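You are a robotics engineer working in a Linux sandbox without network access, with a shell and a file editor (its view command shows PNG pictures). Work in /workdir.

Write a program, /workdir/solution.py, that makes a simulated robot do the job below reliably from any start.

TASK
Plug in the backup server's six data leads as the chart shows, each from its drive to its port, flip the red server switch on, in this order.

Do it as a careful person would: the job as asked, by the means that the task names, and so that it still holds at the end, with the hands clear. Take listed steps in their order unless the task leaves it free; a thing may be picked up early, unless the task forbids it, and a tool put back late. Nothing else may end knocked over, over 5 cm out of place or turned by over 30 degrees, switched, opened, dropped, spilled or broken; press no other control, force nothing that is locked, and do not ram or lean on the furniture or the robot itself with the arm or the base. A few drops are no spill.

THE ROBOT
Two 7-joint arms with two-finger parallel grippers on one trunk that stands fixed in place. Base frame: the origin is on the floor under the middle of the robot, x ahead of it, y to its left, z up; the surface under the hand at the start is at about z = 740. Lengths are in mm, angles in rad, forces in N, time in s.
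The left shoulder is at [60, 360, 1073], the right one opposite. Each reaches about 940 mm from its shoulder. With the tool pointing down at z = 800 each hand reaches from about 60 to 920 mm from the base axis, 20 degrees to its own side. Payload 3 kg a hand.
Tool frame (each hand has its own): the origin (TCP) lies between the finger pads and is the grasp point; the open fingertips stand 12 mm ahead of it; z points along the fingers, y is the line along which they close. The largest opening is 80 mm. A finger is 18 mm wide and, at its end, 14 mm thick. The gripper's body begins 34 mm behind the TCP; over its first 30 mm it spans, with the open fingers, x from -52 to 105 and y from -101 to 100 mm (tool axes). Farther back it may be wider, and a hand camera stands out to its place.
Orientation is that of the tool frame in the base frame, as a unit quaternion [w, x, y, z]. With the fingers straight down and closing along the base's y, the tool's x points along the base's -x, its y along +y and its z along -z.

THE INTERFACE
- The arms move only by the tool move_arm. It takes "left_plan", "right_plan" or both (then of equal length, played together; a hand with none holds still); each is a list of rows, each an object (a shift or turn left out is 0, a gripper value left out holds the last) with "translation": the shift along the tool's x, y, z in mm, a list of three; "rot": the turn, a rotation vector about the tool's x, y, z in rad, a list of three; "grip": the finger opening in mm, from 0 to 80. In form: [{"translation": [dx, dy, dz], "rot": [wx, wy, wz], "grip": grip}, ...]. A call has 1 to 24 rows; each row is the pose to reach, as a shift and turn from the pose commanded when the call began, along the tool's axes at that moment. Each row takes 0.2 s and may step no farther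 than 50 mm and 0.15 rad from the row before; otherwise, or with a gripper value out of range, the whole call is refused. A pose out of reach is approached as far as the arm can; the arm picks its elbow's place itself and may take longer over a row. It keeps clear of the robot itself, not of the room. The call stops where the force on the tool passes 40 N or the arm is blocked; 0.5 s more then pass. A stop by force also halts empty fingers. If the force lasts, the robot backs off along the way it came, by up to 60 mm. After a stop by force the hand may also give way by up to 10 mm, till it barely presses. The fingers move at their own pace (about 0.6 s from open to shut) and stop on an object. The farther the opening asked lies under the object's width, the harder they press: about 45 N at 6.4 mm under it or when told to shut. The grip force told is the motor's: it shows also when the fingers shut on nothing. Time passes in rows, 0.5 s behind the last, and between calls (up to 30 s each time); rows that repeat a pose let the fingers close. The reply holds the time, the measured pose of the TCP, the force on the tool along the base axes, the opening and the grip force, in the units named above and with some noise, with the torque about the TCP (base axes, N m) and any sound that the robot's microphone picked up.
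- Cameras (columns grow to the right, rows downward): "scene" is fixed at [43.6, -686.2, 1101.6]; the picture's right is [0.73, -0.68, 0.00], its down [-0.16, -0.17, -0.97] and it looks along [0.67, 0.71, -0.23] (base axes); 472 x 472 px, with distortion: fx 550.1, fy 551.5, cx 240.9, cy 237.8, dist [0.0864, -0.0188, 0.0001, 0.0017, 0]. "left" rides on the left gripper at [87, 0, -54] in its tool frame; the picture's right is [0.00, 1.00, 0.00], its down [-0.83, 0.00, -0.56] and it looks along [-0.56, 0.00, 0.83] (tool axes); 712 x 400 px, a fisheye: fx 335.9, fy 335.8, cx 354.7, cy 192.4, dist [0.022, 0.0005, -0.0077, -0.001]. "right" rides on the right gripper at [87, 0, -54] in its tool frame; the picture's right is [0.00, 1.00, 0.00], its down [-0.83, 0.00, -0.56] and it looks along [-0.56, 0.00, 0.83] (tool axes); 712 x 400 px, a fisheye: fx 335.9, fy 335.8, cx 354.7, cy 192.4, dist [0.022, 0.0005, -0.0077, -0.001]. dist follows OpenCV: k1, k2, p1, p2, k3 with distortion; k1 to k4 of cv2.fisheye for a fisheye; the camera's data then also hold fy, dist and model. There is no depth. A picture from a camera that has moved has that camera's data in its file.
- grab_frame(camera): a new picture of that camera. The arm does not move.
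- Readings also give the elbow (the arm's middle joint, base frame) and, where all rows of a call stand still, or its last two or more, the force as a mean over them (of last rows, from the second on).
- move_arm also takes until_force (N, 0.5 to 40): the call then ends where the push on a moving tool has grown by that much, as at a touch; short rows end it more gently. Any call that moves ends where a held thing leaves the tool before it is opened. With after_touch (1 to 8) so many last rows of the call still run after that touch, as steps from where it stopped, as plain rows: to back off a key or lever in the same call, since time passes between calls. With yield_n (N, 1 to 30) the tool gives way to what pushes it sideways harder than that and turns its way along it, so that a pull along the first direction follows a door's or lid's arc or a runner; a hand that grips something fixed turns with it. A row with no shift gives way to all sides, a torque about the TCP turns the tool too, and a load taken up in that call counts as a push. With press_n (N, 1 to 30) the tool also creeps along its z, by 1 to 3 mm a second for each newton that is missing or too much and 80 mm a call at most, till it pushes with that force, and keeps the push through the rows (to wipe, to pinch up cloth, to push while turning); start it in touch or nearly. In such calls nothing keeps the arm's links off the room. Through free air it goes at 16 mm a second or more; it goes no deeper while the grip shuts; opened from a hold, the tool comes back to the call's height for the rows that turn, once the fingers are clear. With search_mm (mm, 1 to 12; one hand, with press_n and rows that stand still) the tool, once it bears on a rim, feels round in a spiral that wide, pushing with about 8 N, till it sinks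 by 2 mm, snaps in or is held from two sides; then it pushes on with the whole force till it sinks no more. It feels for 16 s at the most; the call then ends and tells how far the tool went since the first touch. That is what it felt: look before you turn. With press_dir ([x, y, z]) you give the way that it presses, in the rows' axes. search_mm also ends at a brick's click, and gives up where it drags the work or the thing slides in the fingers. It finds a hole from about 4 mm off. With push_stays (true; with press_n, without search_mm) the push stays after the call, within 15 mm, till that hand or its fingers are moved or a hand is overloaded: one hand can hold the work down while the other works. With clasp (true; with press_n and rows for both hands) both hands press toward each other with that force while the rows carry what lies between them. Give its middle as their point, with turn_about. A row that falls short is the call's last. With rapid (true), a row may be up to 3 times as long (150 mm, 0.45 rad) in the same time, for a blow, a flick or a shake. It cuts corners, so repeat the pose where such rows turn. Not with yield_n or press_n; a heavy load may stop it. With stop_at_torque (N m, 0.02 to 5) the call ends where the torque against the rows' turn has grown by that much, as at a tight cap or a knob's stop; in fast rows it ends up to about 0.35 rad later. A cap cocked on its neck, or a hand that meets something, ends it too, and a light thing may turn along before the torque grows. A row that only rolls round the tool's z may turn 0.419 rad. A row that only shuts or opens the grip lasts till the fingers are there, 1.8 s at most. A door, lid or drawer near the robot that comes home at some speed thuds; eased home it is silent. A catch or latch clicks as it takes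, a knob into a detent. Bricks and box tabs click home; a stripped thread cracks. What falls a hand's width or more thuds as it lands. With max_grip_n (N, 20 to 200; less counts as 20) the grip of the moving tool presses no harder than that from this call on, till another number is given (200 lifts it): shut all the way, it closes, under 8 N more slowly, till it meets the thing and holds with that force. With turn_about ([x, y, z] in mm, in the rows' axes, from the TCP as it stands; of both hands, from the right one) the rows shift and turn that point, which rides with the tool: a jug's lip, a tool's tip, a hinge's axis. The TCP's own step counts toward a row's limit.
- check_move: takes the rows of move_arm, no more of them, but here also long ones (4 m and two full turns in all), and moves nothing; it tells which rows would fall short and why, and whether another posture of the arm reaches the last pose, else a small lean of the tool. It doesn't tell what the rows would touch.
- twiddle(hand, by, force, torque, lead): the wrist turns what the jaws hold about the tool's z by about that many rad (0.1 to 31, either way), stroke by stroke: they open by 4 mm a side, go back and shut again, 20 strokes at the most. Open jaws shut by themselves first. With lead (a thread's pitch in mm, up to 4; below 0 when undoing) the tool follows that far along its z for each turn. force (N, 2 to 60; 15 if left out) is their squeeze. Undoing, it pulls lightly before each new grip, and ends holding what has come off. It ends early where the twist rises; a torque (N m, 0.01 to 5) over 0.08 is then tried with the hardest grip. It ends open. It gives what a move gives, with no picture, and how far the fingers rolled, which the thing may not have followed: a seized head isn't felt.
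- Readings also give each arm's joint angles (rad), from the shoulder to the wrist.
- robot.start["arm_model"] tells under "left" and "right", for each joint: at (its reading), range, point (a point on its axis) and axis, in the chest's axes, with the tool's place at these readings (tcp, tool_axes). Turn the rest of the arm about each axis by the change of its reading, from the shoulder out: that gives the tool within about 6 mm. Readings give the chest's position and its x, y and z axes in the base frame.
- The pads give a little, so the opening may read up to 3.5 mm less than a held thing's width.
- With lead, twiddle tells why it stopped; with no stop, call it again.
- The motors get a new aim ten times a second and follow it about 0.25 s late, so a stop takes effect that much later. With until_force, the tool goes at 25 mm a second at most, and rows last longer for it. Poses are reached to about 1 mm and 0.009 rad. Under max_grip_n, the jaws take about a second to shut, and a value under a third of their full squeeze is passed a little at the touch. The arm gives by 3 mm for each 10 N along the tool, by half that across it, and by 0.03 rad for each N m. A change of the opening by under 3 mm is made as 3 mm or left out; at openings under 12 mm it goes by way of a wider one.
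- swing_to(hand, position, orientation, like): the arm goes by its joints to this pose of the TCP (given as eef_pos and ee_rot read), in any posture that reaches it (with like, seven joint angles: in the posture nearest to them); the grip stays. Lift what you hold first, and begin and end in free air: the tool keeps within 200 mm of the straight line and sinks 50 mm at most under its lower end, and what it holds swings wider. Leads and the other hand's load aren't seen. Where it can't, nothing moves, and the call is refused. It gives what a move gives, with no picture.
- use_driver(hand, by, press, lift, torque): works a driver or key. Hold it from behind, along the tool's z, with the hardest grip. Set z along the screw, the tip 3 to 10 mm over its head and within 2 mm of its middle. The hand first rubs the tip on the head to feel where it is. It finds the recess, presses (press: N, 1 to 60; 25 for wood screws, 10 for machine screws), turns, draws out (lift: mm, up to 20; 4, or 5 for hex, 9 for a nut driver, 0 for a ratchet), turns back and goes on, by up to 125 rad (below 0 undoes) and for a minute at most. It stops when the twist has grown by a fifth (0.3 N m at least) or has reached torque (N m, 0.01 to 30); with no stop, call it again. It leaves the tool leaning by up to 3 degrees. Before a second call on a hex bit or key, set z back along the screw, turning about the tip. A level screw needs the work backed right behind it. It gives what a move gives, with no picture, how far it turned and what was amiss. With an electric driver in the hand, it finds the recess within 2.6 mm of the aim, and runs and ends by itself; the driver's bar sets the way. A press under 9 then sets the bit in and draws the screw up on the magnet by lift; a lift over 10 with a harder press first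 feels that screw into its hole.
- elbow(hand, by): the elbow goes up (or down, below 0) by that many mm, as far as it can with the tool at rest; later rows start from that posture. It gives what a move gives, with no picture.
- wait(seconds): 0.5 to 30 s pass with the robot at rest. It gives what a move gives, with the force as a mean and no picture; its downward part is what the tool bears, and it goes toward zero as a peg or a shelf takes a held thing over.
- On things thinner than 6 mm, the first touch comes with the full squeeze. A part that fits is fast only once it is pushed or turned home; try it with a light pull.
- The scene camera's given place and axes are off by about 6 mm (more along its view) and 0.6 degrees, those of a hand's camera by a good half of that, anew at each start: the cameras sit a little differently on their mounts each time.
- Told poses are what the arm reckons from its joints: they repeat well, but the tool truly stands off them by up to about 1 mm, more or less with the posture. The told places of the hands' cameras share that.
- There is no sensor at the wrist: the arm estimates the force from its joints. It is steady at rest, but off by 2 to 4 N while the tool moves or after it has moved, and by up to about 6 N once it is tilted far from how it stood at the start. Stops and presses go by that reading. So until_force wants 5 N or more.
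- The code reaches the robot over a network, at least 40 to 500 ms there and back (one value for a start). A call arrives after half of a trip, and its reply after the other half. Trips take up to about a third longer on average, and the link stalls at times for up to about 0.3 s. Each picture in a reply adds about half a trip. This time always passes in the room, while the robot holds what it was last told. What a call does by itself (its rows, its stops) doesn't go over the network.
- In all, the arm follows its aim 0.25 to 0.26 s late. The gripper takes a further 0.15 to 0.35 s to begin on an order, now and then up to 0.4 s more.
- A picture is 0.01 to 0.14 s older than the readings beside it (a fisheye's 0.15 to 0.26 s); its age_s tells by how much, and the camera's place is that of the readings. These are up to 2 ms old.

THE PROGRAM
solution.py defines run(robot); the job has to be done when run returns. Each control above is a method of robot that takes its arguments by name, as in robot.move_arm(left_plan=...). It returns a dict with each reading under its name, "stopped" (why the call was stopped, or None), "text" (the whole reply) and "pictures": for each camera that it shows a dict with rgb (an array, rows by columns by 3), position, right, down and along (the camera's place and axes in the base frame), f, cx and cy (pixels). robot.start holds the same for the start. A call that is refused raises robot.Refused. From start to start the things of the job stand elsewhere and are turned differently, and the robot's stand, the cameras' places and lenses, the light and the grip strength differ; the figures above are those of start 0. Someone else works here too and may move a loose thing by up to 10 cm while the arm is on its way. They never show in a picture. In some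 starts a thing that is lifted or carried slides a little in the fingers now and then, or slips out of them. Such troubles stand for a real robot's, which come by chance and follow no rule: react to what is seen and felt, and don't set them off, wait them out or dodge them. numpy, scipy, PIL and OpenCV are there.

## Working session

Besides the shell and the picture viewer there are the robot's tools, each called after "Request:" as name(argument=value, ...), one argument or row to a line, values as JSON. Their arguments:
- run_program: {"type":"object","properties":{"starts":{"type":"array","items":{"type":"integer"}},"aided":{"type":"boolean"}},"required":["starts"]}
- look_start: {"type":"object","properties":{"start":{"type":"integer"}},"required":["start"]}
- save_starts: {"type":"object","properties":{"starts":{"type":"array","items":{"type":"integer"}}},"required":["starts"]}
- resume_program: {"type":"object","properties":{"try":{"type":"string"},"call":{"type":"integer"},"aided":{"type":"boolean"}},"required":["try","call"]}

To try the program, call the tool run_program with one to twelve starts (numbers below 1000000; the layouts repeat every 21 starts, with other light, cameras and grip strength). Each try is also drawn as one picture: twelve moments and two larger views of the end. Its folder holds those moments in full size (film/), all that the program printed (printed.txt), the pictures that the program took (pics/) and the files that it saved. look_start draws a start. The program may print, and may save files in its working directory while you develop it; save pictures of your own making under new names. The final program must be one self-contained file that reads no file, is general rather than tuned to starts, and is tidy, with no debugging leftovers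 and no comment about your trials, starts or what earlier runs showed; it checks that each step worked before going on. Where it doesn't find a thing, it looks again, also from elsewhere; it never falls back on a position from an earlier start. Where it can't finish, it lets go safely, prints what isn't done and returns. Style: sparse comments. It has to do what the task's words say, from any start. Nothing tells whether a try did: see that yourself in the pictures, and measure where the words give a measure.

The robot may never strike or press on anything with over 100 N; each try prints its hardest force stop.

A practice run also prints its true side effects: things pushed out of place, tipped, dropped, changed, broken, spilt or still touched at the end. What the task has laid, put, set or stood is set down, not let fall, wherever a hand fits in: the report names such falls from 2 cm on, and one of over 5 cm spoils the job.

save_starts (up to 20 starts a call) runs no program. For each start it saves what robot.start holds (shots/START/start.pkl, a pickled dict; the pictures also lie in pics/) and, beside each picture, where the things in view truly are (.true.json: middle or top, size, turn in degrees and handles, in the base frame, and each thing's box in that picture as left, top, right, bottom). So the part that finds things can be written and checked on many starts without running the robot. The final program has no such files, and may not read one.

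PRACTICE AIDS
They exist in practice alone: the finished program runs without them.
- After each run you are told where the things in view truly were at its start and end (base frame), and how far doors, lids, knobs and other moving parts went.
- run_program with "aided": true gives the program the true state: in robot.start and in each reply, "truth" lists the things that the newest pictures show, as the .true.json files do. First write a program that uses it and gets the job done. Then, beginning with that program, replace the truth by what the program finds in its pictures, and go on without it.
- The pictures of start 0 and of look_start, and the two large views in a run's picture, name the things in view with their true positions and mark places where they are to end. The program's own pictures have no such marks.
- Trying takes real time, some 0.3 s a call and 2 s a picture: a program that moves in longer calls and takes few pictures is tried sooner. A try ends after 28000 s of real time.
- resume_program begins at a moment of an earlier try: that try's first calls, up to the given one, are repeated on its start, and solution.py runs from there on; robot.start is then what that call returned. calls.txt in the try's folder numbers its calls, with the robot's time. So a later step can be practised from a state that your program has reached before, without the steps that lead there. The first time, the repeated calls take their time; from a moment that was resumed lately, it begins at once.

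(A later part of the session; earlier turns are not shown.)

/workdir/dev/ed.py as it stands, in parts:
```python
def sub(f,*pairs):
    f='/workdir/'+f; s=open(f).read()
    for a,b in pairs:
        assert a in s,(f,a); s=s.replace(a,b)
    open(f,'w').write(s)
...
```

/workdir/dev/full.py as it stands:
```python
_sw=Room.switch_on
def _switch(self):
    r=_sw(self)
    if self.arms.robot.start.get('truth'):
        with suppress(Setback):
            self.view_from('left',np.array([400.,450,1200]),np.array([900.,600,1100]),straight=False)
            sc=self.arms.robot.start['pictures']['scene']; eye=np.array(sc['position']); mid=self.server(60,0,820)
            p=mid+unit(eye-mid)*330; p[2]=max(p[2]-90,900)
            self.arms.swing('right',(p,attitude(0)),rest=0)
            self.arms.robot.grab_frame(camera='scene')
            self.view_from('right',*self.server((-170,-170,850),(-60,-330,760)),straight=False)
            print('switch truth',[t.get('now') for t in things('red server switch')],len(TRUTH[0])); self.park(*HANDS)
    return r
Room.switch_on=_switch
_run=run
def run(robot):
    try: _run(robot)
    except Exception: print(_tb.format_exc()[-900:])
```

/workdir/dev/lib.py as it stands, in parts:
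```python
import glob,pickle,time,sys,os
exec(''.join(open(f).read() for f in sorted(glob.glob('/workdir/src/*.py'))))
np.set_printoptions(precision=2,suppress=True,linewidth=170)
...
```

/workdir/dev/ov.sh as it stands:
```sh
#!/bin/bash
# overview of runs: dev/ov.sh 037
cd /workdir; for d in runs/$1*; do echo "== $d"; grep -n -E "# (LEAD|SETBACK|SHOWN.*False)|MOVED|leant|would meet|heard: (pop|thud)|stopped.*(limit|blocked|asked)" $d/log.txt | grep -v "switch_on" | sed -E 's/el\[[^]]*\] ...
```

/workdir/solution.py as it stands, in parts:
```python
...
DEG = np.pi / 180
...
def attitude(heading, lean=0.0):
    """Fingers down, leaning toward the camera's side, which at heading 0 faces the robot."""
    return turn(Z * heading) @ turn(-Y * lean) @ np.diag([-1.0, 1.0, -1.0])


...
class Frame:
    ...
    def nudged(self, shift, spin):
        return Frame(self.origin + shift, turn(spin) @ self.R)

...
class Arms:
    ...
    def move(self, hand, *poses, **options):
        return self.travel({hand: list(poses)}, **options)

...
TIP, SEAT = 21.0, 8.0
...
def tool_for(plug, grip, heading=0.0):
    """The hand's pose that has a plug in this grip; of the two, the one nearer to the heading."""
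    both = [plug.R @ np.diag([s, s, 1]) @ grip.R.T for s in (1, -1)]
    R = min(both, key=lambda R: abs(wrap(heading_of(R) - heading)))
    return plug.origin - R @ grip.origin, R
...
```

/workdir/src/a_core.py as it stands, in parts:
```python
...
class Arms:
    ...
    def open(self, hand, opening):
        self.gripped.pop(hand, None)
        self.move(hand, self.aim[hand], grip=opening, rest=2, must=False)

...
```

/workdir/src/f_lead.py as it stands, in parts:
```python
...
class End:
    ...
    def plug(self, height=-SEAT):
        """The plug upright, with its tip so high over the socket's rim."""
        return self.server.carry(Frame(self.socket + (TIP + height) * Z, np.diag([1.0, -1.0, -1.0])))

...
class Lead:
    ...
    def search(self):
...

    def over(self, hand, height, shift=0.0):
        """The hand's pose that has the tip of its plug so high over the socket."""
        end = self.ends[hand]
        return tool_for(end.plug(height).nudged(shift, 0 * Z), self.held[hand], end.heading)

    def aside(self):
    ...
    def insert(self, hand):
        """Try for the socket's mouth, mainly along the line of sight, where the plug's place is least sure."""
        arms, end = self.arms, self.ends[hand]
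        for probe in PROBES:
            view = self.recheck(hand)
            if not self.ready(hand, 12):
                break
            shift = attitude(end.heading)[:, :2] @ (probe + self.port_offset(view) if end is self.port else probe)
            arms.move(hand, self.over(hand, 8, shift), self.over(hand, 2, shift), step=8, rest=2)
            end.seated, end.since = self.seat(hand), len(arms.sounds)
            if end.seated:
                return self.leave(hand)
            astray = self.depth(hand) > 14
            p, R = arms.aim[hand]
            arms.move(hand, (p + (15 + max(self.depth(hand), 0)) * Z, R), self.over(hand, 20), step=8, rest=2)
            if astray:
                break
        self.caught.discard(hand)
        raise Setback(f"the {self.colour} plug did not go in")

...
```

```bash
cd /workdir; cat > /tmp/j6b.py <<'E'
import glob,re
rows=[]
def parse(l):
    g=lambda k:[float(x) for x in re.search(k+r'\[([^]]*)\]',l).group(1).split()]
    return g(' p'),g('el'),g(' q')
for run in sorted(glob.glob('runs/04[789]*')+glob.glob('runs/052*')):
    L=open(run+'/log.txt').read().split('\n')
    for i,l in enumerate(L):
        if 'to_port move' in l and 'HELD' in L[i+1]:
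            p,el,q=parse(l); j=i
            while 'FOLLOW' not in L[j]: j-=1
            p1,el1,q1=parse(L[j-1]); h=l.split('move ')[1][0]; s=1 if h=='r' else -1
            rows.append((s*p[1],h,p[0],el1,q1[4:6],el,q[4:6],run[5:]))
rows.sort()
import collections
print(collections.Counter(r[6][1]<0 for r in rows))
for r in rows[::3]: print(*r)
E
python3 /tmp/j6b.py
```

```text
Counter({True: 137, False: 122})
-138.0 r 596.0 [105.0, -333.0, 1395.0] [-0.1, 0.7] [53.0, -34.0, 1096.0] [2.2, 0.4] 047_start78
-131.0 r 562.0 [32.0, -253.0, 1380.0] [0.4, 0.7] [17.0, -37.0, 1100.0] [2.4, 0.5] 049_start69
-106.0 r 620.0 [133.0, -322.0, 1389.0] [-0.1, 0.7] [201.0, -111.0, 1231.0] [-0.1, -0.5] 049_start94
-102.0 r 613.0 [132.0, -319.0, 1389.0] [-0.1, 0.7] [168.0, -88.0, 1218.0] [-0.1, -0.4] 048_start45
-97.0 r 549.0 [44.0, -276.0, 1388.0] [0.2, 0.7] [136.0, -86.0, 1234.0] [-0.0, -0.5] 049_start100
-97.0 r 550.0 [48.0, -280.0, 1389.0] [0.2, 0.7] [133.0, -81.0, 1225.0] [-0.1, -0.6] 052_start121
-97.0 r 551.0 [37.0, -263.0, 1384.0] [0.3, 0.7] [148.0, -98.0, 1247.0] [0.1, -0.5] 052_start79
-96.0 r 648.0 [171.0, -311.0, 1376.0] [-0.2, 0.8] [171.0, -84.0, 1208.0] [-0.2, -0.1] 048_start51
-89.0 r 664.0 [186.0, -328.0, 1372.0] [-0.3, 0.8] [206.0, -103.0, 1213.0] [-0.1, -0.3] 047_start97
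-85.0 r 615.0 [139.0, -316.0, 1387.0] [-0.1, 0.8] [174.0, -98.0, 1231.0] [-0.1, -0.3] 048_start68
-78.0 r 622.0 [144.0, -319.0, 1386.0] [-0.1, 0.7] [193.0, -104.0, 1226.0] [-0.1, -0.5] 049_start122
-76.0 r 553.0 [45.0, -247.0, 1379.0] [0.3, 0.8] [114.0, -79.0, 1230.0] [0.3, -0.4] 052_start75
-58.0 r 596.0 [136.0, -312.0, 1387.0] [-0.2, 0.8] [141.0, -78.0, 1217.0] [-0.2, -0.3] 047_start78
-54.0 l 634.0 [170.0, 314.0, 1377.0] [-0.2, 0.8] [346.0, 411.0, 1223.0] [-2.2, 0.9] 047_start63
-43.0 r 655.0 [179.0, -303.0, 1372.0] [-0.2, 0.8] [220.0, -119.0, 1225.0] [-0.0, -0.4] 047_start77
-31.0 r 611.0 [154.0, -304.0, 1381.0] [-0.2, 0.8] [166.0, -88.0, 1219.0] [-0.2, -0.3] 049_start94
-24.0 r 502.0 [41.0, -274.0, 1387.0] [0.2, 0.8] [50.0, -71.0, 1226.0] [-0.0, -0.2] 048_start53
-22.0 r 591.0 [157.0, -298.0, 1379.0] [-0.2, 0.8] [114.0, -67.0, 1207.0] [-0.1, -0.1] 049_start67
-19.0 r 667.0 [203.0, -270.0, 1352.0] [-0.2, 0.9] [199.0, -103.0, 1219.0] [-0.7, 0.1] 048_start51
-18.0 r 544.0 [110.0, -309.0, 1392.0] [-0.1, 0.7] [93.0, -67.0, 1212.0] [-0.1, -0.4] 048_start58
-17.0 r 544.0 [115.0, -314.0, 1392.0] [-0.2, 0.7] [94.0, -68.0, 1215.0] [-0.3, -0.4] 052_start121
-16.0 l 503.0 [32.0, 265.0, 1384.0] [0.2, 0.8] [66.0, 74.0, 1230.0] [0.2, -0.3] 048_start53
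-13.0 r 548.0 [111.0, -309.0, 1391.0] [-0.1, 0.7] [352.0, -435.0, 1199.0] [-2.3, 1.1] 048_start48
-9.0 r 617.0 [172.0, -305.0, 1375.0] [-0.2, 0.8] [169.0, -86.0, 1214.0] [-0.2, -0.3] 048_start43
-8.0 r 617.0 [177.0, -311.0, 1374.0] [-0.3, 0.8] [348.0, -381.0, 1226.0] [-2.2, 0.8] 052_start64
-4.0 r 647.0 [185.0, -288.0, 1366.0] [-0.2, 0.8] [199.0, -100.0, 1213.0] [-0.1, -0.3] 047_start77
-2.0 r 570.0 [141.0, -304.0, 1384.0] [-0.2, 0.8] [115.0, -72.0, 1217.0] [-0.1, -0.3] 048_start60
2.0 r 609.0 [164.0, -295.0, 1376.0] [-0.2, 0.8] [162.0, -87.0, 1221.0] [-0.1, -0.3] 049_start101
5.0 r 560.0 [142.0, -297.0, 1383.0] [-0.2, 0.8] [91.0, -64.0, 1208.0] [-0.1, -0.2] 052_start75
13.0 r 606.0 [156.0, -275.0, 1373.0] [-0.1, 0.8] [146.0, -72.0, 1200.0] [-0.6, -0.3] 049_start94
14.0 r 609.0 [169.0, -286.0, 1372.0] [-0.2, 0.8] [146.0, -74.0, 1204.0] [-0.2, -0.3] 047_start73
16.0 r 601.0 [189.0, -290.0, 1365.0] [-0.3, 0.9] [135.0, -77.0, 1217.0] [-0.5, 0.0] 049_start67
20.0 r 674.0 [223.0, -256.0, 1336.0] [-0.3, 0.9] [257.0, -162.0, 1242.0] [-1.2, 0.4] 052_start72
22.0 r 542.0 [132.0, -300.0, 1386.0] [-0.2, 0.8] [87.0, -66.0, 1213.0] [-0.2, -0.3] 048_start58
23.0 r 542.0 [134.0, -302.0, 1386.0] [-0.2, 0.8] [88.0, -67.0, 1215.0] [-0.3, -0.3] 052_start79
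26.0 l 631.0 [192.0, 278.0, 1360.0] [-0.2, 0.8] [163.0, 78.0, 1201.0] [-0.3, -0.2] 047_start63
30.0 r 667.0 [217.0, -264.0, 1343.0] [-0.2, 0.9] [234.0, -132.0, 1228.0] [-1.2, 0.1] 049_start118
33.0 l 615.0 [176.0, 264.0, 1363.0] [-0.2, 0.8] [150.0, 77.0, 1208.0] [-0.6, -0.1] 052_start70
35.0 l 555.0 [151.0, 300.0, 1381.0] [-0.2, 0.8] [96.0, 64.0, 1206.0] [-0.2, -0.3] 048_start54
36.0 l 485.0 [105.0, 300.0, 1391.0] [-0.2, 0.8] [21.0, 67.0, 1212.0] [-0.1, -0.1] 052_start71
38.0 r 567.0 [161.0, -292.0, 1376.0] [-0.3, 0.8] [110.0, -70.0, 1214.0] [-0.2, -0.2] 048_start60
41.0 r 606.0 [178.0, -280.0, 1367.0] [-0.2, 0.8] [146.0, -73.0, 1203.0] [-0.3, -0.2] 049_start122
42.0 r 603.0 [176.0, -281.0, 1368.0] [-0.2, 0.8] [151.0, -78.0, 1211.0] [-0.3, -0.2] 049_start101
44.0 r 485.0 [75.0, -277.0, 1389.0] [0.0, 0.8] [30.0, -67.0, 1213.0] [-0.1, -0.2] 052_start71
45.0 l 616.0 [202.0, 288.0, 1358.0] [-0.3, 0.9] [148.0, 73.0, 1202.0] [-0.2, -0.1] 048_start68
48.0 l 619.0 [210.0, 278.0, 1351.0] [-0.4, 0.9] [140.0, 69.0, 1197.0] [-0.1, 0.0] 048_start43
48.0 r 609.0 [185.0, -275.0, 1363.0] [-0.2, 0.8] [146.0, -73.0, 1202.0] [-0.3, -0.2] 052_start70
53.0 l 614.0 [206.0, 283.0, 1355.0] [-0.4, 0.9] [139.0, 68.0, 1196.0] [-0.2, -0.1] 049_start65
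57.0 l 546.0 [169.0, 291.0, 1373.0] [-0.3, 0.9] [77.0, 62.0, 1205.0] [-0.2, -0.1] 052_start79
57.0 r 508.0 [143.0, -298.0, 1383.0] [-0.3, 0.8] [46.0, -66.0, 1214.0] [-0.3, -0.0] 052_start74
58.0 l 653.0 [197.0, 252.0, 1349.0] [-0.1, 0.8] [203.0, 91.0, 1190.0] [-0.8, -0.3] 052_start72
62.0 l 583.0 [188.0, 298.0, 1367.0] [-0.3, 0.8] [137.0, 73.0, 1209.0] [-0.0, -0.3] 049_start67
63.0 l 496.0 [126.0, 293.0, 1386.0] [-0.2, 0.8] [41.0, 64.0, 1211.0] [-0.1, -0.2] 048_start53
66.0 l 615.0 [206.0, 267.0, 1350.0] [-0.3, 0.9] [158.0, 81.0, 1211.0] [-0.7, 0.1] 047_start73
68.0 l 615.0 [185.0, 246.0, 1352.0] [-0.2, 0.9] [159.0, 82.0, 1212.0] [-0.6, 0.0] 052_start115
82.0 l 663.0 [230.0, 232.0, 1321.0] [-0.3, 1.0] [257.0, 149.0, 1226.0] [-1.2, 0.5] 047_start77
87.0 l 625.0 [210.0, 241.0, 1338.0] [-0.3, 0.9] [227.0, 135.0, 1240.0] [-1.2, 0.4] 048_start43
94.0 l 558.0 [194.0, 270.0, 1357.0] [-0.4, 0.9] [82.0, 57.0, 1193.0] [-0.0, 0.1] 048_start48
97.0 l 595.0 [212.0, 268.0, 1347.0] [-0.4, 0.9] [132.0, 66.0, 1195.0] [-0.4, -0.0] 049_start99
103.0 l 495.0 [156.0, 283.0, 1376.0] [-0.3, 0.8] [42.0, 62.0, 1206.0] [-0.1, -0.1] 048_start53
112.0 r 601.0 [195.0, -243.0, 1347.0] [-0.2, 0.9] [149.0, -70.0, 1195.0] [-0.4, -0.1] 048_start43
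115.0 l 547.0 [178.0, 260.0, 1361.0] [-0.3, 0.9] [90.0, 60.0, 1197.0] [-0.2, -0.1] 048_start54
118.0 l 620.0 [224.0, 236.0, 1326.0] [-0.3, 1.0] [238.0, 138.0, 1233.0] [-1.2, 0.5] 047_start80
123.0 l 570.0 [196.0, 245.0, 1347.0] [-0.3, 0.9] [137.0, 78.0, 1218.0] [-0.7, 0.2] 049_start81
127.0 l 617.0 [220.0, 240.0, 1331.0] [-0.3, 0.9] [225.0, 125.0, 1229.0] [-1.3, 0.2] 048_start61
129.0 l 663.0 [249.0, 230.0, 1305.0] [-0.4, 1.0] [275.0, 156.0, 1210.0] [-1.4, 0.4] 052_start139
134.0 l 611.0 [213.0, 224.0, 1327.0] [-0.3, 1.0] [238.0, 138.0, 1234.0] [-1.3, 0.4] 049_start65
136.0 l 635.0 [227.0, 240.0, 1327.0] [-0.3, 0.9] [204.0, 92.0, 1192.0] [-0.9, -0.1] 048_start51
137.0 l 550.0 [192.0, 240.0, 1346.0] [-0.3, 0.9] [122.0, 75.0, 1219.0] [-0.7, 0.2] 049_start100
140.0 l 566.0 [198.0, 253.0, 1349.0] [-0.3, 0.9] [123.0, 65.0, 1197.0] [-0.2, -0.1] 047_start46
142.0 l 610.0 [220.0, 229.0, 1326.0] [-0.3, 1.0] [236.0, 135.0, 1231.0] [-1.3, 0.4] 048_start45
151.0 l 619.0 [231.0, 213.0, 1309.0] [-0.3, 1.0] [247.0, 135.0, 1218.0] [-1.2, 0.6] 049_start94
155.0 l 542.0 [198.0, 245.0, 1345.0] [-0.4, 0.9] [96.0, 60.0, 1196.0] [-0.2, 0.1] 052_start75
157.0 l 621.0 [234.0, 210.0, 1305.0] [-0.3, 1.0] [249.0, 135.0, 1215.0] [-1.2, 0.6] 047_start80
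162.0 l 572.0 [214.0, 225.0, 1327.0] [-0.4, 1.0] [219.0, 127.0, 1237.0] [-1.3, 0.5] 048_start60
164.0 r 476.0 [175.0, -250.0, 1359.0] [-0.4, 0.9] [43.0, -62.0, 1205.0] [-0.2, 0.1] 048_start50
168.0 l 613.0 [218.0, 208.0, 1315.0] [-0.2, 1.0] [231.0, 120.0, 1214.0] [-1.2, 0.3] 048_start61
169.0 l 662.0 [243.0, 191.0, 1285.0] [-0.2, 1.1] [249.0, 118.0, 1184.0] [-1.0, 0.4] 052_start139
173.0 l 614.0 [223.0, 199.0, 1305.0] [-0.3, 1.0] [232.0, 118.0, 1209.0] [-1.2, 0.5] 049_start65
174.0 l 627.0 [228.0, 214.0, 1312.0] [-0.3, 1.0] [243.0, 123.0, 1203.0] [-1.2, 0.2] 052_start72
177.0 l 552.0 [212.0, 219.0, 1325.0] [-0.4, 1.0] [213.0, 123.0, 1238.0] [-1.2, 0.6] 048_start58
177.0 l 593.0 [230.0, 216.0, 1312.0] [-0.4, 1.0] [250.0, 141.0, 1223.0] [-1.4, 0.6] 049_start99
180.0 l 559.0 [217.0, 235.0, 1331.0] [-0.4, 1.0] [196.0, 109.0, 1231.0] [-1.3, 0.2] 049_start67
182.0 l 612.0 [249.0, 216.0, 1298.0] [-0.4, 1.1] [268.0, 150.0, 1211.0] [-1.4, 0.6] 048_start45
186.0 l 623.0 [237.0, 188.0, 1287.0] [-0.3, 1.1] [241.0, 118.0, 1196.0] [-1.1, 0.6] 052_start115
212.0 l 570.0 [222.0, 182.0, 1294.0] [-0.3, 1.1] [225.0, 112.0, 1207.0] [-1.1, 0.7] 048_start48
217.0 l 593.0 [228.0, 183.0, 1290.0] [-0.3, 1.1] [231.0, 111.0, 1197.0] [-1.1, 0.5] 049_start99
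```

```bash
cd /workdir; cat > /tmp/tl.py <<'E'
import glob,re,collections
st=collections.defaultdict(lambda:[0,0,0])
for run in sorted(glob.glob('runs/04[3789]*')+glob.glob('runs/05*')):
    L=open(run+'/log.txt').read().split('\n')
    for i,l in enumerate(L):
        m=re.search(r'HELD.*True.*tilt(\d+)/(\d+)',l)
        if m and 'PORT' in L[i+1]:
            j=i+1; pr=[]
            while j<len(L) and 'HELD' not in L[j] and 'LEAD' not in L[j]:
                if 'PRESS' in L[j]: pr.append('True' in L[j])
                j+=1
            if pr:
                s=st[int(m.group(2))]; s[0]+=1; s[1]+=pr[0]; s[2]+=any(pr)
for k in sorted(st): print(k,st[k])
E
python3 /tmp/tl.py
```

```text
0 [99, 71, 99]
1 [152, 93, 147]
2 [23, 11, 15]
3 [6, 1, 4]
4 [6, 4, 6]
5 [1, 0, 0]
```

```bash
cd /workdir; python3 - <<'E'
exec(open('dev/ed.py').read())
sub('src/f_lead.py',
('''    def over(self, hand, height, shift=0.0):
        """The hand's pose that has the tip of its plug so high over the socket."""
        end = self.ends[hand]
        return tool_for(end.plug(height).nudged(shift, 0 * Z), self.held[hand], end.heading)
''','''    def over(self, hand, height, shift=0.0, slant=0.0):
        """The hand's pose that has the tip of its plug so high over the socket."""
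        end = self.ends[hand]
        spin = slant * attitude(end.heading)[:, 1]
        return tool_for(end.plug(height).nudged(shift + np.cross(spin, TIP * Z), spin), self.held[hand], end.heading)
'''),
('''            arms.move(hand, self.over(hand, 8, shift), self.over(hand, 2, shift), step=8, rest=2)
''','''            # Near the end of the wrist's range the plug goes in a little aslant.
            slant = 3.5 * DEG * (arms.read[hand + "_joint angles"][5] < -0.52)
            arms.move(hand, *(self.over(hand, height, shift, slant) for height in (8, 2)), step=8, rest=2)
'''))
E
cp -r src dev/src_053; dev/build.sh dev/full.py; python3 -c "import ast;ast.parse(open('solution.py').read())"
```

```text
(no output)
```

Request:
run_program(
  starts=[71,121,142,163,92,136],
  aided=true,
)

```text
start 71: the program ran to its end; ended at 1207 s after 731 calls; force stops 1, the hardest at 40 N; side effects: none; picture: runs/053_start71/film.png
truly, at the start (base frame, mm): red data lead middle [505.0, 300.0, 743.0]; red plug middle [395.0, 299.0, 746.0], turned -77.0 degrees; red plug middle [406.0, 252.0, 746.0], turned -77.0 degrees; yellow data lead middle [762.0, -204.0, 743.0]; yellow plug middle [654.0, -233.0, 746.0], turned -66.0 degrees; yellow plug middle [679.0, -270.0, 746.0], turned -62.0 degrees; green data lead middle [586.0, 487.0, 743.0]; green plug middle [484.0, 525.0, 746.0], turned -98.0 degrees; green plug middle [477.0, 478.0, 746.0], turned -98.0 degrees; blue data lead middle [609.0, -421.0, 743.0]; blue plug middle [526.0, -350.0, 746.0], turned -118.0 degrees; blue plug middle [504.0, -393.0, 746.0], turned -118.0 degrees; white data lead middle [586.0, 384.0, 743.0]; white plug middle [481.0, 414.0, 746.0], turned -93.0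 degrees; white plug middle [478.0, 366.0, 746.0], turned -93.0 degrees; purple data lead middle [644.0, -159.0, 743.0]
truly, at the end (base frame, mm): red data lead middle [575.0, 101.0, 883.0]; red plug middle [619.0, 171.0, 870.0], turned -176.0 degrees; red plug middle [483.0, 124.0, 792.0], turned 2.0 degrees; yellow data lead middle [583.0, 44.0, 875.0]; yellow plug middle [621.0, 131.0, 870.0], turned -177.0 degrees; yellow plug middle [488.0, 44.0, 792.0], turned 2.0 degrees; green data lead middle [547.0, 137.0, 865.0]; green plug middle [481.0, 164.0, 792.0], turned -176.0 degrees; green plug middle [623.0, 92.0, 870.0], turned -178.0 degrees; blue data lead middle [549.0, 60.0, 863.0]; blue plug middle [492.0, -36.0, 792.0], turned 5.0 degrees; blue plug middle [626.0, 52.0, 870.0], turned 4.0 degrees; white data lead middle [590.0, 93.0, 874.0]; white plug middle [486.0, 84.0, 792.0], turned -175.0 degrees; white plug middle [628.0, 12.0, 870.0], turned 4.0 degrees; purple data lead middle [576.0, 38.0, 883.0]
truly, parts that move: red server switch turns from 0 (shut) to 26 (open) degrees: 26 at the start, 26 to 26 on the way, 26 at the end
switch truth [26.0] 16
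All six leads are plugged in, and the server is on.

start 121: the program ran to its end; ended at 1379 s after 784 calls; force stops 1, the hardest at 40 N; side effects: none; picture: runs/053_start121/film.png
truly, at the start (base frame, mm): red data lead middle [725.0, 141.0, 744.0]; red plug middle [618.0, 167.0, 746.0], turned -91.0 degrees; red plug middle [618.0, 119.0, 746.0], turned -90.0 degrees; yellow data lead middle [564.0, -380.0, 743.0]; yellow plug middle [457.0, -360.0, 746.0], turned -88.0 degrees; yellow plug middle [458.0, -407.0, 746.0], turned -88.0 degrees; green data lead middle [659.0, 289.0, 743.0]; green plug middle [566.0, 347.0, 746.0], turned -109.0 degrees; green plug middle [550.0, 302.0, 746.0], turned -110.0 degrees; blue data lead middle [796.0, -565.0, 743.0]; blue plug middle [711.0, -497.0, 746.0], turned -116.0 degrees; blue plug middle [690.0, -540.0, 746.0], turned -116.0 degrees; white data lead middle [652.0, 184.0, 743.0]; white plug middle [543.0, 185.0, 746.0], turned -79.0 degrees; white plug middle [553.0, 138.0, 746.0], turned -79.0 degrees; purple data lead middle [672.0, -318.0, 743.0]
truly, at the end (base frame, mm): red data lead middle [635.0, -41.0, 902.0]; red plug middle [685.0, 30.0, 870.0], turned -177.0 degrees; red plug middle [549.0, -17.0, 792.0], turned -177.0 degrees; yellow data lead middle [650.0, -97.0, 876.0]; yellow plug middle [688.0, -9.0, 870.0], turned -179.0 degrees; yellow plug middle [554.0, -97.0, 792.0], turned 2.0 degrees; green data lead middle [608.0, -58.0, 876.0]; green plug middle [690.0, -49.0, 870.0], turned -178.0 degrees; green plug middle [547.0, 23.0, 792.0], turned 1.0 degrees; blue data lead middle [615.0, -80.0, 869.0]; blue plug middle [558.0, -177.0, 792.0], turned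 5.0 degrees; blue plug middle [692.0, -89.0, 870.0], turned 4.0 degrees; white data lead middle [656.0, -48.0, 874.0]; white plug middle [552.0, -57.0, 792.0], turned -175.0 degrees; white plug middle [695.0, -129.0, 870.0], turned 4.0 degrees; purple data lead middle [629.0, -107.0, 905.0]
truly, parts that move: red server switch turns from 0 (shut) to 26 (open) degrees: 26 at the start, 26 to 26 on the way, 26 at the end
switch truth [26.0] 12
All six leads are plugged in, and the server is on.

start 142: the program ran to its end; ended at 1136 s after 687 calls; force stops 0; side effects: none; picture: runs/053_start142/film.png
truly, at the start (base frame, mm): red data lead middle [725.0, 141.0, 744.0]; red plug middle [618.0, 167.0, 746.0], turned -91.0 degrees; red plug middle [618.0, 119.0, 746.0], turned -90.0 degrees; yellow data lead middle [564.0, -380.0, 743.0]; yellow plug middle [457.0, -360.0, 746.0], turned -88.0 degrees; yellow plug middle [458.0, -407.0, 746.0], turned -88.0 degrees; green data lead middle [659.0, 289.0, 743.0]; green plug middle [566.0, 347.0, 746.0], turned -109.0 degrees; green plug middle [550.0, 302.0, 746.0], turned -110.0 degrees; blue data lead middle [796.0, -565.0, 743.0]; blue plug middle [711.0, -497.0, 746.0], turned -116.0 degrees; blue plug middle [690.0, -540.0, 746.0], turned -116.0 degrees; white data lead middle [652.0, 184.0, 743.0]; white plug middle [543.0, 185.0, 746.0], turned -79.0 degrees; white plug middle [553.0, 138.0, 746.0], turned -79.0 degrees; purple data lead middle [672.0, -318.0, 743.0]
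truly, at the end (base frame, mm): red data lead middle [635.0, -41.0, 902.0]; red plug middle [685.0, 31.0, 870.0], turned -177.0 degrees; red plug middle [550.0, -17.0, 792.0], turned -177.0 degrees; yellow data lead middle [650.0, -97.0, 876.0]; yellow plug middle [688.0, -9.0, 870.0], turned -178.0 degrees; yellow plug middle [554.0, -97.0, 792.0], turned 2.0 degrees; green data lead middle [608.0, -57.0, 876.0]; green plug middle [690.0, -49.0, 870.0], turned -178.0 degrees; green plug middle [547.0, 23.0, 792.0], turned 1.0 degrees; blue data lead middle [616.0, -80.0, 869.0]; blue plug middle [559.0, -177.0, 792.0], turned 5.0 degrees; blue plug middle [692.0, -89.0, 870.0], turned 5.0 degrees; white data lead middle [655.0, -48.0, 873.0]; white plug middle [552.0, -57.0, 792.0], turned -175.0 degrees; white plug middle [695.0, -129.0, 870.0], turned 3.0 degrees; purple data lead middle [629.0, -106.0, 903.0]
truly, parts that move: red server switch turns from 0 (shut) to 26 (open) degrees: -0 at the start, -0 to 26 on the way, 26 at the end
switch truth [26.0] 16
All six leads are plugged in, and the server is on.

start 163: the program ran to its end; ended at 1167 s after 697 calls; force stops 1, the hardest at 40 N; side effects: none; picture: runs/053_start163/film.png
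truly, at the start (base frame, mm): red data lead middle [725.0, 141.0, 744.0]; red plug middle [618.0, 167.0, 746.0], turned -91.0 degrees; red plug middle [618.0, 119.0, 746.0], turned -90.0 degrees; yellow data lead middle [564.0, -380.0, 743.0]; yellow plug middle [457.0, -360.0, 746.0], turned -88.0 degrees; yellow plug middle [458.0, -407.0, 746.0], turned -88.0 degrees; green data lead middle [659.0, 289.0, 743.0]; green plug middle [566.0, 347.0, 746.0], turned -109.0 degrees; green plug middle [550.0, 302.0, 746.0], turned -110.0 degrees; blue data lead middle [796.0, -565.0, 743.0]; blue plug middle [711.0, -497.0, 746.0], turned -116.0 degrees; blue plug middle [690.0, -540.0, 746.0], turned -116.0 degrees; white data lead middle [652.0, 184.0, 743.0]; white plug middle [543.0, 185.0, 746.0], turned -79.0 degrees; white plug middle [553.0, 138.0, 746.0], turned -79.0 degrees; purple data lead middle [672.0, -318.0, 743.0]
truly, at the end (base frame, mm): red data lead middle [644.0, -45.0, 888.0]; red plug middle [685.0, 30.0, 870.0], turned -177.0 degrees; red plug middle [549.0, -17.0, 792.0], turned -177.0 degrees; yellow data lead middle [649.0, -96.0, 869.0]; yellow plug middle [688.0, -9.0, 870.0], turned -177.0 degrees; yellow plug middle [554.0, -97.0, 792.0], turned 2.0 degrees; green data lead middle [624.0, -6.0, 852.0]; green plug middle [547.0, 23.0, 792.0], turned -176.0 degrees; green plug middle [690.0, -49.0, 870.0], turned -178.0 degrees; blue data lead middle [622.0, -92.0, 851.0]; blue plug middle [559.0, -177.0, 792.0], turned -175.0 degrees; blue plug middle [691.0, -89.0, 870.0], turned 4.0 degrees; white data lead middle [658.0, -50.0, 875.0]; white plug middle [552.0, -57.0, 792.0], turned -176.0 degrees; white plug middle [695.0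, -129.0, 870.0], turned 3.0 degrees; purple data lead middle [639.0, -102.0, 891.0]
truly, parts that move: red server switch turns from 0 (shut) to 26 (open) degrees: 26 at the start, 26 to 26 on the way, 26 at the end
switch truth [26.0] 15
All six leads are plugged in, and the server is on.

start 92: the program ran to its end; ended at 1281 s after 750 calls; force stops 1, the hardest at 40 N; side effects: none; picture: runs/053_start92/film.png
truly, at the start (base frame, mm): red data lead middle [505.0, 300.0, 743.0]; red plug middle [395.0, 299.0, 746.0], turned -77.0 degrees; red plug middle [406.0, 252.0, 746.0], turned -77.0 degrees; yellow data lead middle [762.0, -204.0, 743.0]; yellow plug middle [654.0, -233.0, 746.0], turned -66.0 degrees; yellow plug middle [679.0, -270.0, 746.0], turned -62.0 degrees; green data lead middle [586.0, 487.0, 743.0]; green plug middle [484.0, 525.0, 746.0], turned -98.0 degrees; green plug middle [477.0, 478.0, 746.0], turned -98.0 degrees; blue data lead middle [609.0, -421.0, 743.0]; blue plug middle [526.0, -350.0, 746.0], turned -118.0 degrees; blue plug middle [504.0, -393.0, 746.0], turned -118.0 degrees; white data lead middle [586.0, 384.0, 743.0]; white plug middle [481.0, 414.0, 746.0], turned -93.0 degrees; white plug middle [478.0, 366.0, 746.0], turned -93.0 degrees; purple data lead middle [644.0, -159.0, 743.0]
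truly, at the end (base frame, mm): red data lead middle [570.0, 98.0, 885.0]; red plug middle [619.0, 171.0, 870.0], turned -178.0 degrees; red plug middle [484.0, 124.0, 792.0], turned 2.0 degrees; yellow data lead middle [585.0, 41.0, 876.0]; yellow plug middle [621.0, 131.0, 870.0], turned -177.0 degrees; yellow plug middle [488.0, 43.0, 792.0], turned 3.0 degrees; green data lead middle [549.0, 81.0, 874.0]; green plug middle [623.0, 92.0, 870.0], turned -178.0 degrees; green plug middle [481.0, 164.0, 792.0], turned 1.0 degrees; blue data lead middle [560.0, 30.0, 839.0]; blue plug middle [625.0, 52.0, 870.0], turned 3.0 degrees; blue plug middle [492.0, -36.0, 792.0], turned 4.0 degrees; white data lead middle [590.0, 93.0, 874.0]; white plug middle [486.0, 84.0, 792.0], turned -175.0 degrees; white plug middle [628.0, 12.0, 870.0], turned 4.0 degrees; purple data lead middle [571.0, 36.0, 888.0]
truly, parts that move: red server switch turns from 0 (shut) to 26 (open) degrees: 26 at the start, 26 to 26 on the way, 26 at the end
switch truth [26.0] 12
All six leads are plugged in, and the server is on.

start 136: the program ran to its end; ended at 1449 s after 846 calls; force stops 1, the hardest at 40 N; side effects: none; picture: runs/053_start136/film.png
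truly, at the start (base frame, mm): red data lead middle [553.0, 37.0, 743.0]; red plug middle [463.0, 99.0, 746.0], turned -110.0 degrees; red plug middle [445.0, 55.0, 746.0], turned -113.0 degrees; yellow data lead middle [542.0, -405.0, 743.0]; yellow plug middle [433.0, -392.0, 746.0], turned -84.0 degrees; yellow plug middle [438.0, -440.0, 746.0], turned -84.0 degrees; green data lead middle [558.0, 262.0, 743.0]; green plug middle [469.0, 326.0, 746.0], turned -113.0 degrees; green plug middle [450.0, 281.0, 746.0], turned -113.0 degrees; blue data lead middle [591.0, -560.0, 743.0]; blue plug middle [490.0, -518.0, 746.0], turned -100.0 degrees; blue plug middle [482.0, -565.0, 746.0], turned -100.0 degrees; white data lead middle [563.0, 152.0, 743.0]; white plug middle [478.0, 220.0, 746.0], turned -116.0 degrees; white plug middle [457.0, 177.0, 746.0], turned -116.0 degrees; purple data lead middle [556.0, -328.0, 743.0]
truly, at the end (base frame, mm): red data lead middle [706.0, -50.0, 876.0]; red plug middle [752.0, 23.0, 870.0], turned -176.0 degrees; red plug middle [618.0, -26.0, 792.0], turned 4.0 degrees; yellow data lead middle [726.0, -103.0, 878.0]; yellow plug middle [755.0, -16.0, 870.0], turned -177.0 degrees; yellow plug middle [624.0, -106.0, 792.0], turned 2.0 degrees; green data lead middle [690.0, -23.0, 849.0]; green plug middle [614.0, 14.0, 792.0], turned -175.0 degrees; green plug middle [758.0, -56.0, 870.0], turned -178.0 degrees; blue data lead middle [693.0, -91.0, 847.0]; blue plug middle [629.0, -185.0, 792.0], turned 5.0 degrees; blue plug middle [760.0, -96.0, 870.0], turned 5.0 degrees; white data lead middle [699.0, -103.0, 840.0]; white plug middle [763.0, -136.0, 870.0], turned 6.0 degrees; white plug middle [620.0, -66.0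, 792.0], turned 3.0 degrees; purple data lead middle [709.0, -110.0, 884.0]
truly, parts that move: red server switch turns from 0 (shut) to 26 (open) degrees: 26 at the start, 26 to 26 on the way, 26 at the end
switch truth [26.0] 16
All six leads are plugged in, and the server is on.
```

```bash
cd /workdir; diff -rq src dev/src_053; dev/ov.sh 053; grep -c "joint 6" runs/053*/log.txt; for s in 121 142 163; do awk '/LEAD yellow/{f=1} /LEAD red/{f=0} f' runs/053_start$s/log.txt | grep -A14 "to_port" | grep -E "insert|PRESS|HELD" | cut -c1-170; echo; done
```

```text
== runs/053_start121
15:blue 
125:   # SETBACK to_drive the plug slipped out of the right hand
190:white 311:green 418:yellow 527:red 636:purple 
== runs/053_start136
15:blue 134:white 
253: 417.1 wpress move r p[ 763 -139  876] hd94 ln51 w16.4 F[2 0 4]  heard: snap | | stopped in row 4 (right hand): the force on the tool passed its limit at 40 N 
272:green 403:yellow 530:red 
543: 904.0 rdraw_out move l p[374 228 785] hd-19 ln20 w16.0 F[ 0  0 -1]  | stopped in row 13 (left hand): the force on the tool changed by as much as was asked
663:purple 
710:   # SETBACK let_hang the plug slipped out of the left hand

== runs/053_start142
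15:blue 129:white 244:green 351:yellow 447:red 544:purple 
== runs/053_start163
15:blue 128:white 245:green 353:yellow 462:red 562:purple 
== runs/053_start71
16:blue 125:white 271:green 381:yellow 478:red 585:purple 
== runs/053_start92
16:blue 129:white 273:green 380:yellow 498:red 605:purple 
runs/053_start121/log.txt:0
runs/053_start136/log.txt:0
runs/053_start142/log.txt:0
runs/053_start163/log.txt:0
runs/053_start71/log.txt:0
runs/053_start92/log.txt:0
   # HELD 140 right off [ 1.  -0.3 -0.7] lean 47 w 12.0 True d[-3.2  0.2 -0.9] yaw1 tilt0/1
 890.0 yinsert move r p[552 -97 809] hd3 ln44 w12.0 F[-1 -1 -1] el[ 165 -103 1245] q[-1.7 -0.8  2.4  2.5  0.  -0.5  0.9] 
   # PRESS right {'press_n': 25} False depth 0.2
   # PRESS right {'press_n': 28, 'search_mm': 2.5} True depth 9.7

   # HELD 121 right off [0.1 0.1 0.2] lean 47 w 12.0 True d[-1.3 -0.7  0.7] yaw-0 tilt0/1
 719.4 yinsert move r p[551 -98 812] hd3 ln44 w12.0 F[0 0 0] el[ 178 -118 1257] q[-1.8 -0.8  2.5  2.5  0.2 -0.5  0.6] 
   # PRESS right {'press_n': 25} True depth 9.1

   # HELD 122 right off [ 0.1 -0.  -1.4] lean 48 w 12.0 True d[-1.8  0.3 -1.4] yaw1 tilt0/2
 744.0 yinsert move r p[552 -97 809] hd3 ln44 w12.0 F[0 0 1] el[ 176 -112 1251] q[-1.8 -0.8  2.5  2.5  0.2 -0.5  0.6] 
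   # PRESS right {'press_n': 25} False depth -0.4
   # PRESS right {'press_n': 28, 'search_mm': 2.5} True depth 8.8
```

```bash
cd /workdir; cat > dev/final.py <<'E'
import glob,ast,re,collections
text='\n\n\n'.join(open(f).read().strip('\n') for f in sorted(glob.glob('/workdir/src/*.py')))+'\n'
open('/workdir/solution.py','w').write(text)
tree=ast.parse(text)
words=collections.Counter(re.findall(r'[A-Za-z_][A-Za-z_0-9]*',re.sub(r'""".*?"""|#.*','',text)))
names=set()
for n in ast.walk(tree):
    if isinstance(n,(ast.FunctionDef,ast.ClassDef)): names.add(n.name)
    if isinstance(n,ast.Name) and isinstance(n.ctx,ast.Store): names.add(n.id)
    if isinstance(n,ast.Attribute) and isinstance(n.ctx,ast.Store): names.add(n.attr)
    if isinstance(n,ast.alias): names.add(n.asname or n.name)
print('once:',[n for n in names if words[n]<2])
stored={n.attr for n in ast.walk(tree) if isinstance(n,ast.Attribute) and isinstance(n.ctx,ast.Store)}
loaded={n.attr for n in ast.walk(tree) if isinstance(n,ast.Attribute) and isinstance(n.ctx,ast.Load)}
print('attr never read:',stored-loaded)
for f in ast.walk(tree):
    if isinstance(f,ast.FunctionDef):
        st={n.id for n in ast.walk(f) if isinstance(n,ast.Name) and isinstance(n.ctx,ast.Store)}|{a.arg for a in f.args.args}
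        ld={n.id for n in ast.walk(f) if isinstance(n,ast.Name) and isinstance(n.ctx,ast.Load)}
        u=st-ld-{'_','self'}
        if u: print('unused in',f.name,u)
L=text.split('\n'); print(len(L),'lines; longest',sorted(map(len,L))[-8:],'; over 120:',sum(len(l)>120 for l in L))
print([l.strip() for l in L if '#' in l])
print(re.findall(r'truth|open\(.*\.py|pickle|start \d',text), 'triple blanks' if '\n\n\n\n' in text else '')
E
python3 dev/final.py; awk 'length>120{print FILENAME":"FNR": "length}' src/*.py | tr '\n' ' '
```

```text
once: ['__call__', 'run']
attr never read: set()
unused in glyph {'parts'}
1625 lines; longest [125, 127, 127, 128, 129, 129, 134, 134] ; over 120: 17
["# The server's own axes: from the middle of the port row back to the drives, to the left, and up.", "# The far views come first, as a camera's error shifts them least.", "# A plug's own axes: from the middle of its body along its width, its thickness, and toward its tip.", '# What cannot be table is made black and white by turns, which leaves the median alone.', '# The labels repeat, so the rough place may be off along their row.', "# Ways to take a lying plug: a place along it with its cost, and the hand's roll, skew and lean.", '# The lean keeps the wrist from its stretched posture, where forces read wrongly.', "# A little lift on the way makes the plug follow the cord's twist.", "# Near the end of the wrist's range the plug goes in a little aslant."]
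[] 
src/b_server.py:107: 121 src/b_server.py:118: 127 src/b_server.py:162: 121 src/b_server.py:182: 122 src/c_plug.py:27: 134 src/c_plug.py:181: 123 src/f_lead.py:5: 123 src/f_lead.py:60: 128 src/f_lead.py:87: 129 src/f_lead.py:139: 125 src/f_lead.py:262: 127 src/f_lead.py:293: 129 src/f_lead.py:317: 122 src/f_lead.py:318: 122 src/f_lead.py:333: 134 src/f_lead.py:504: 125 src/f_lead.py:556: 121 
```

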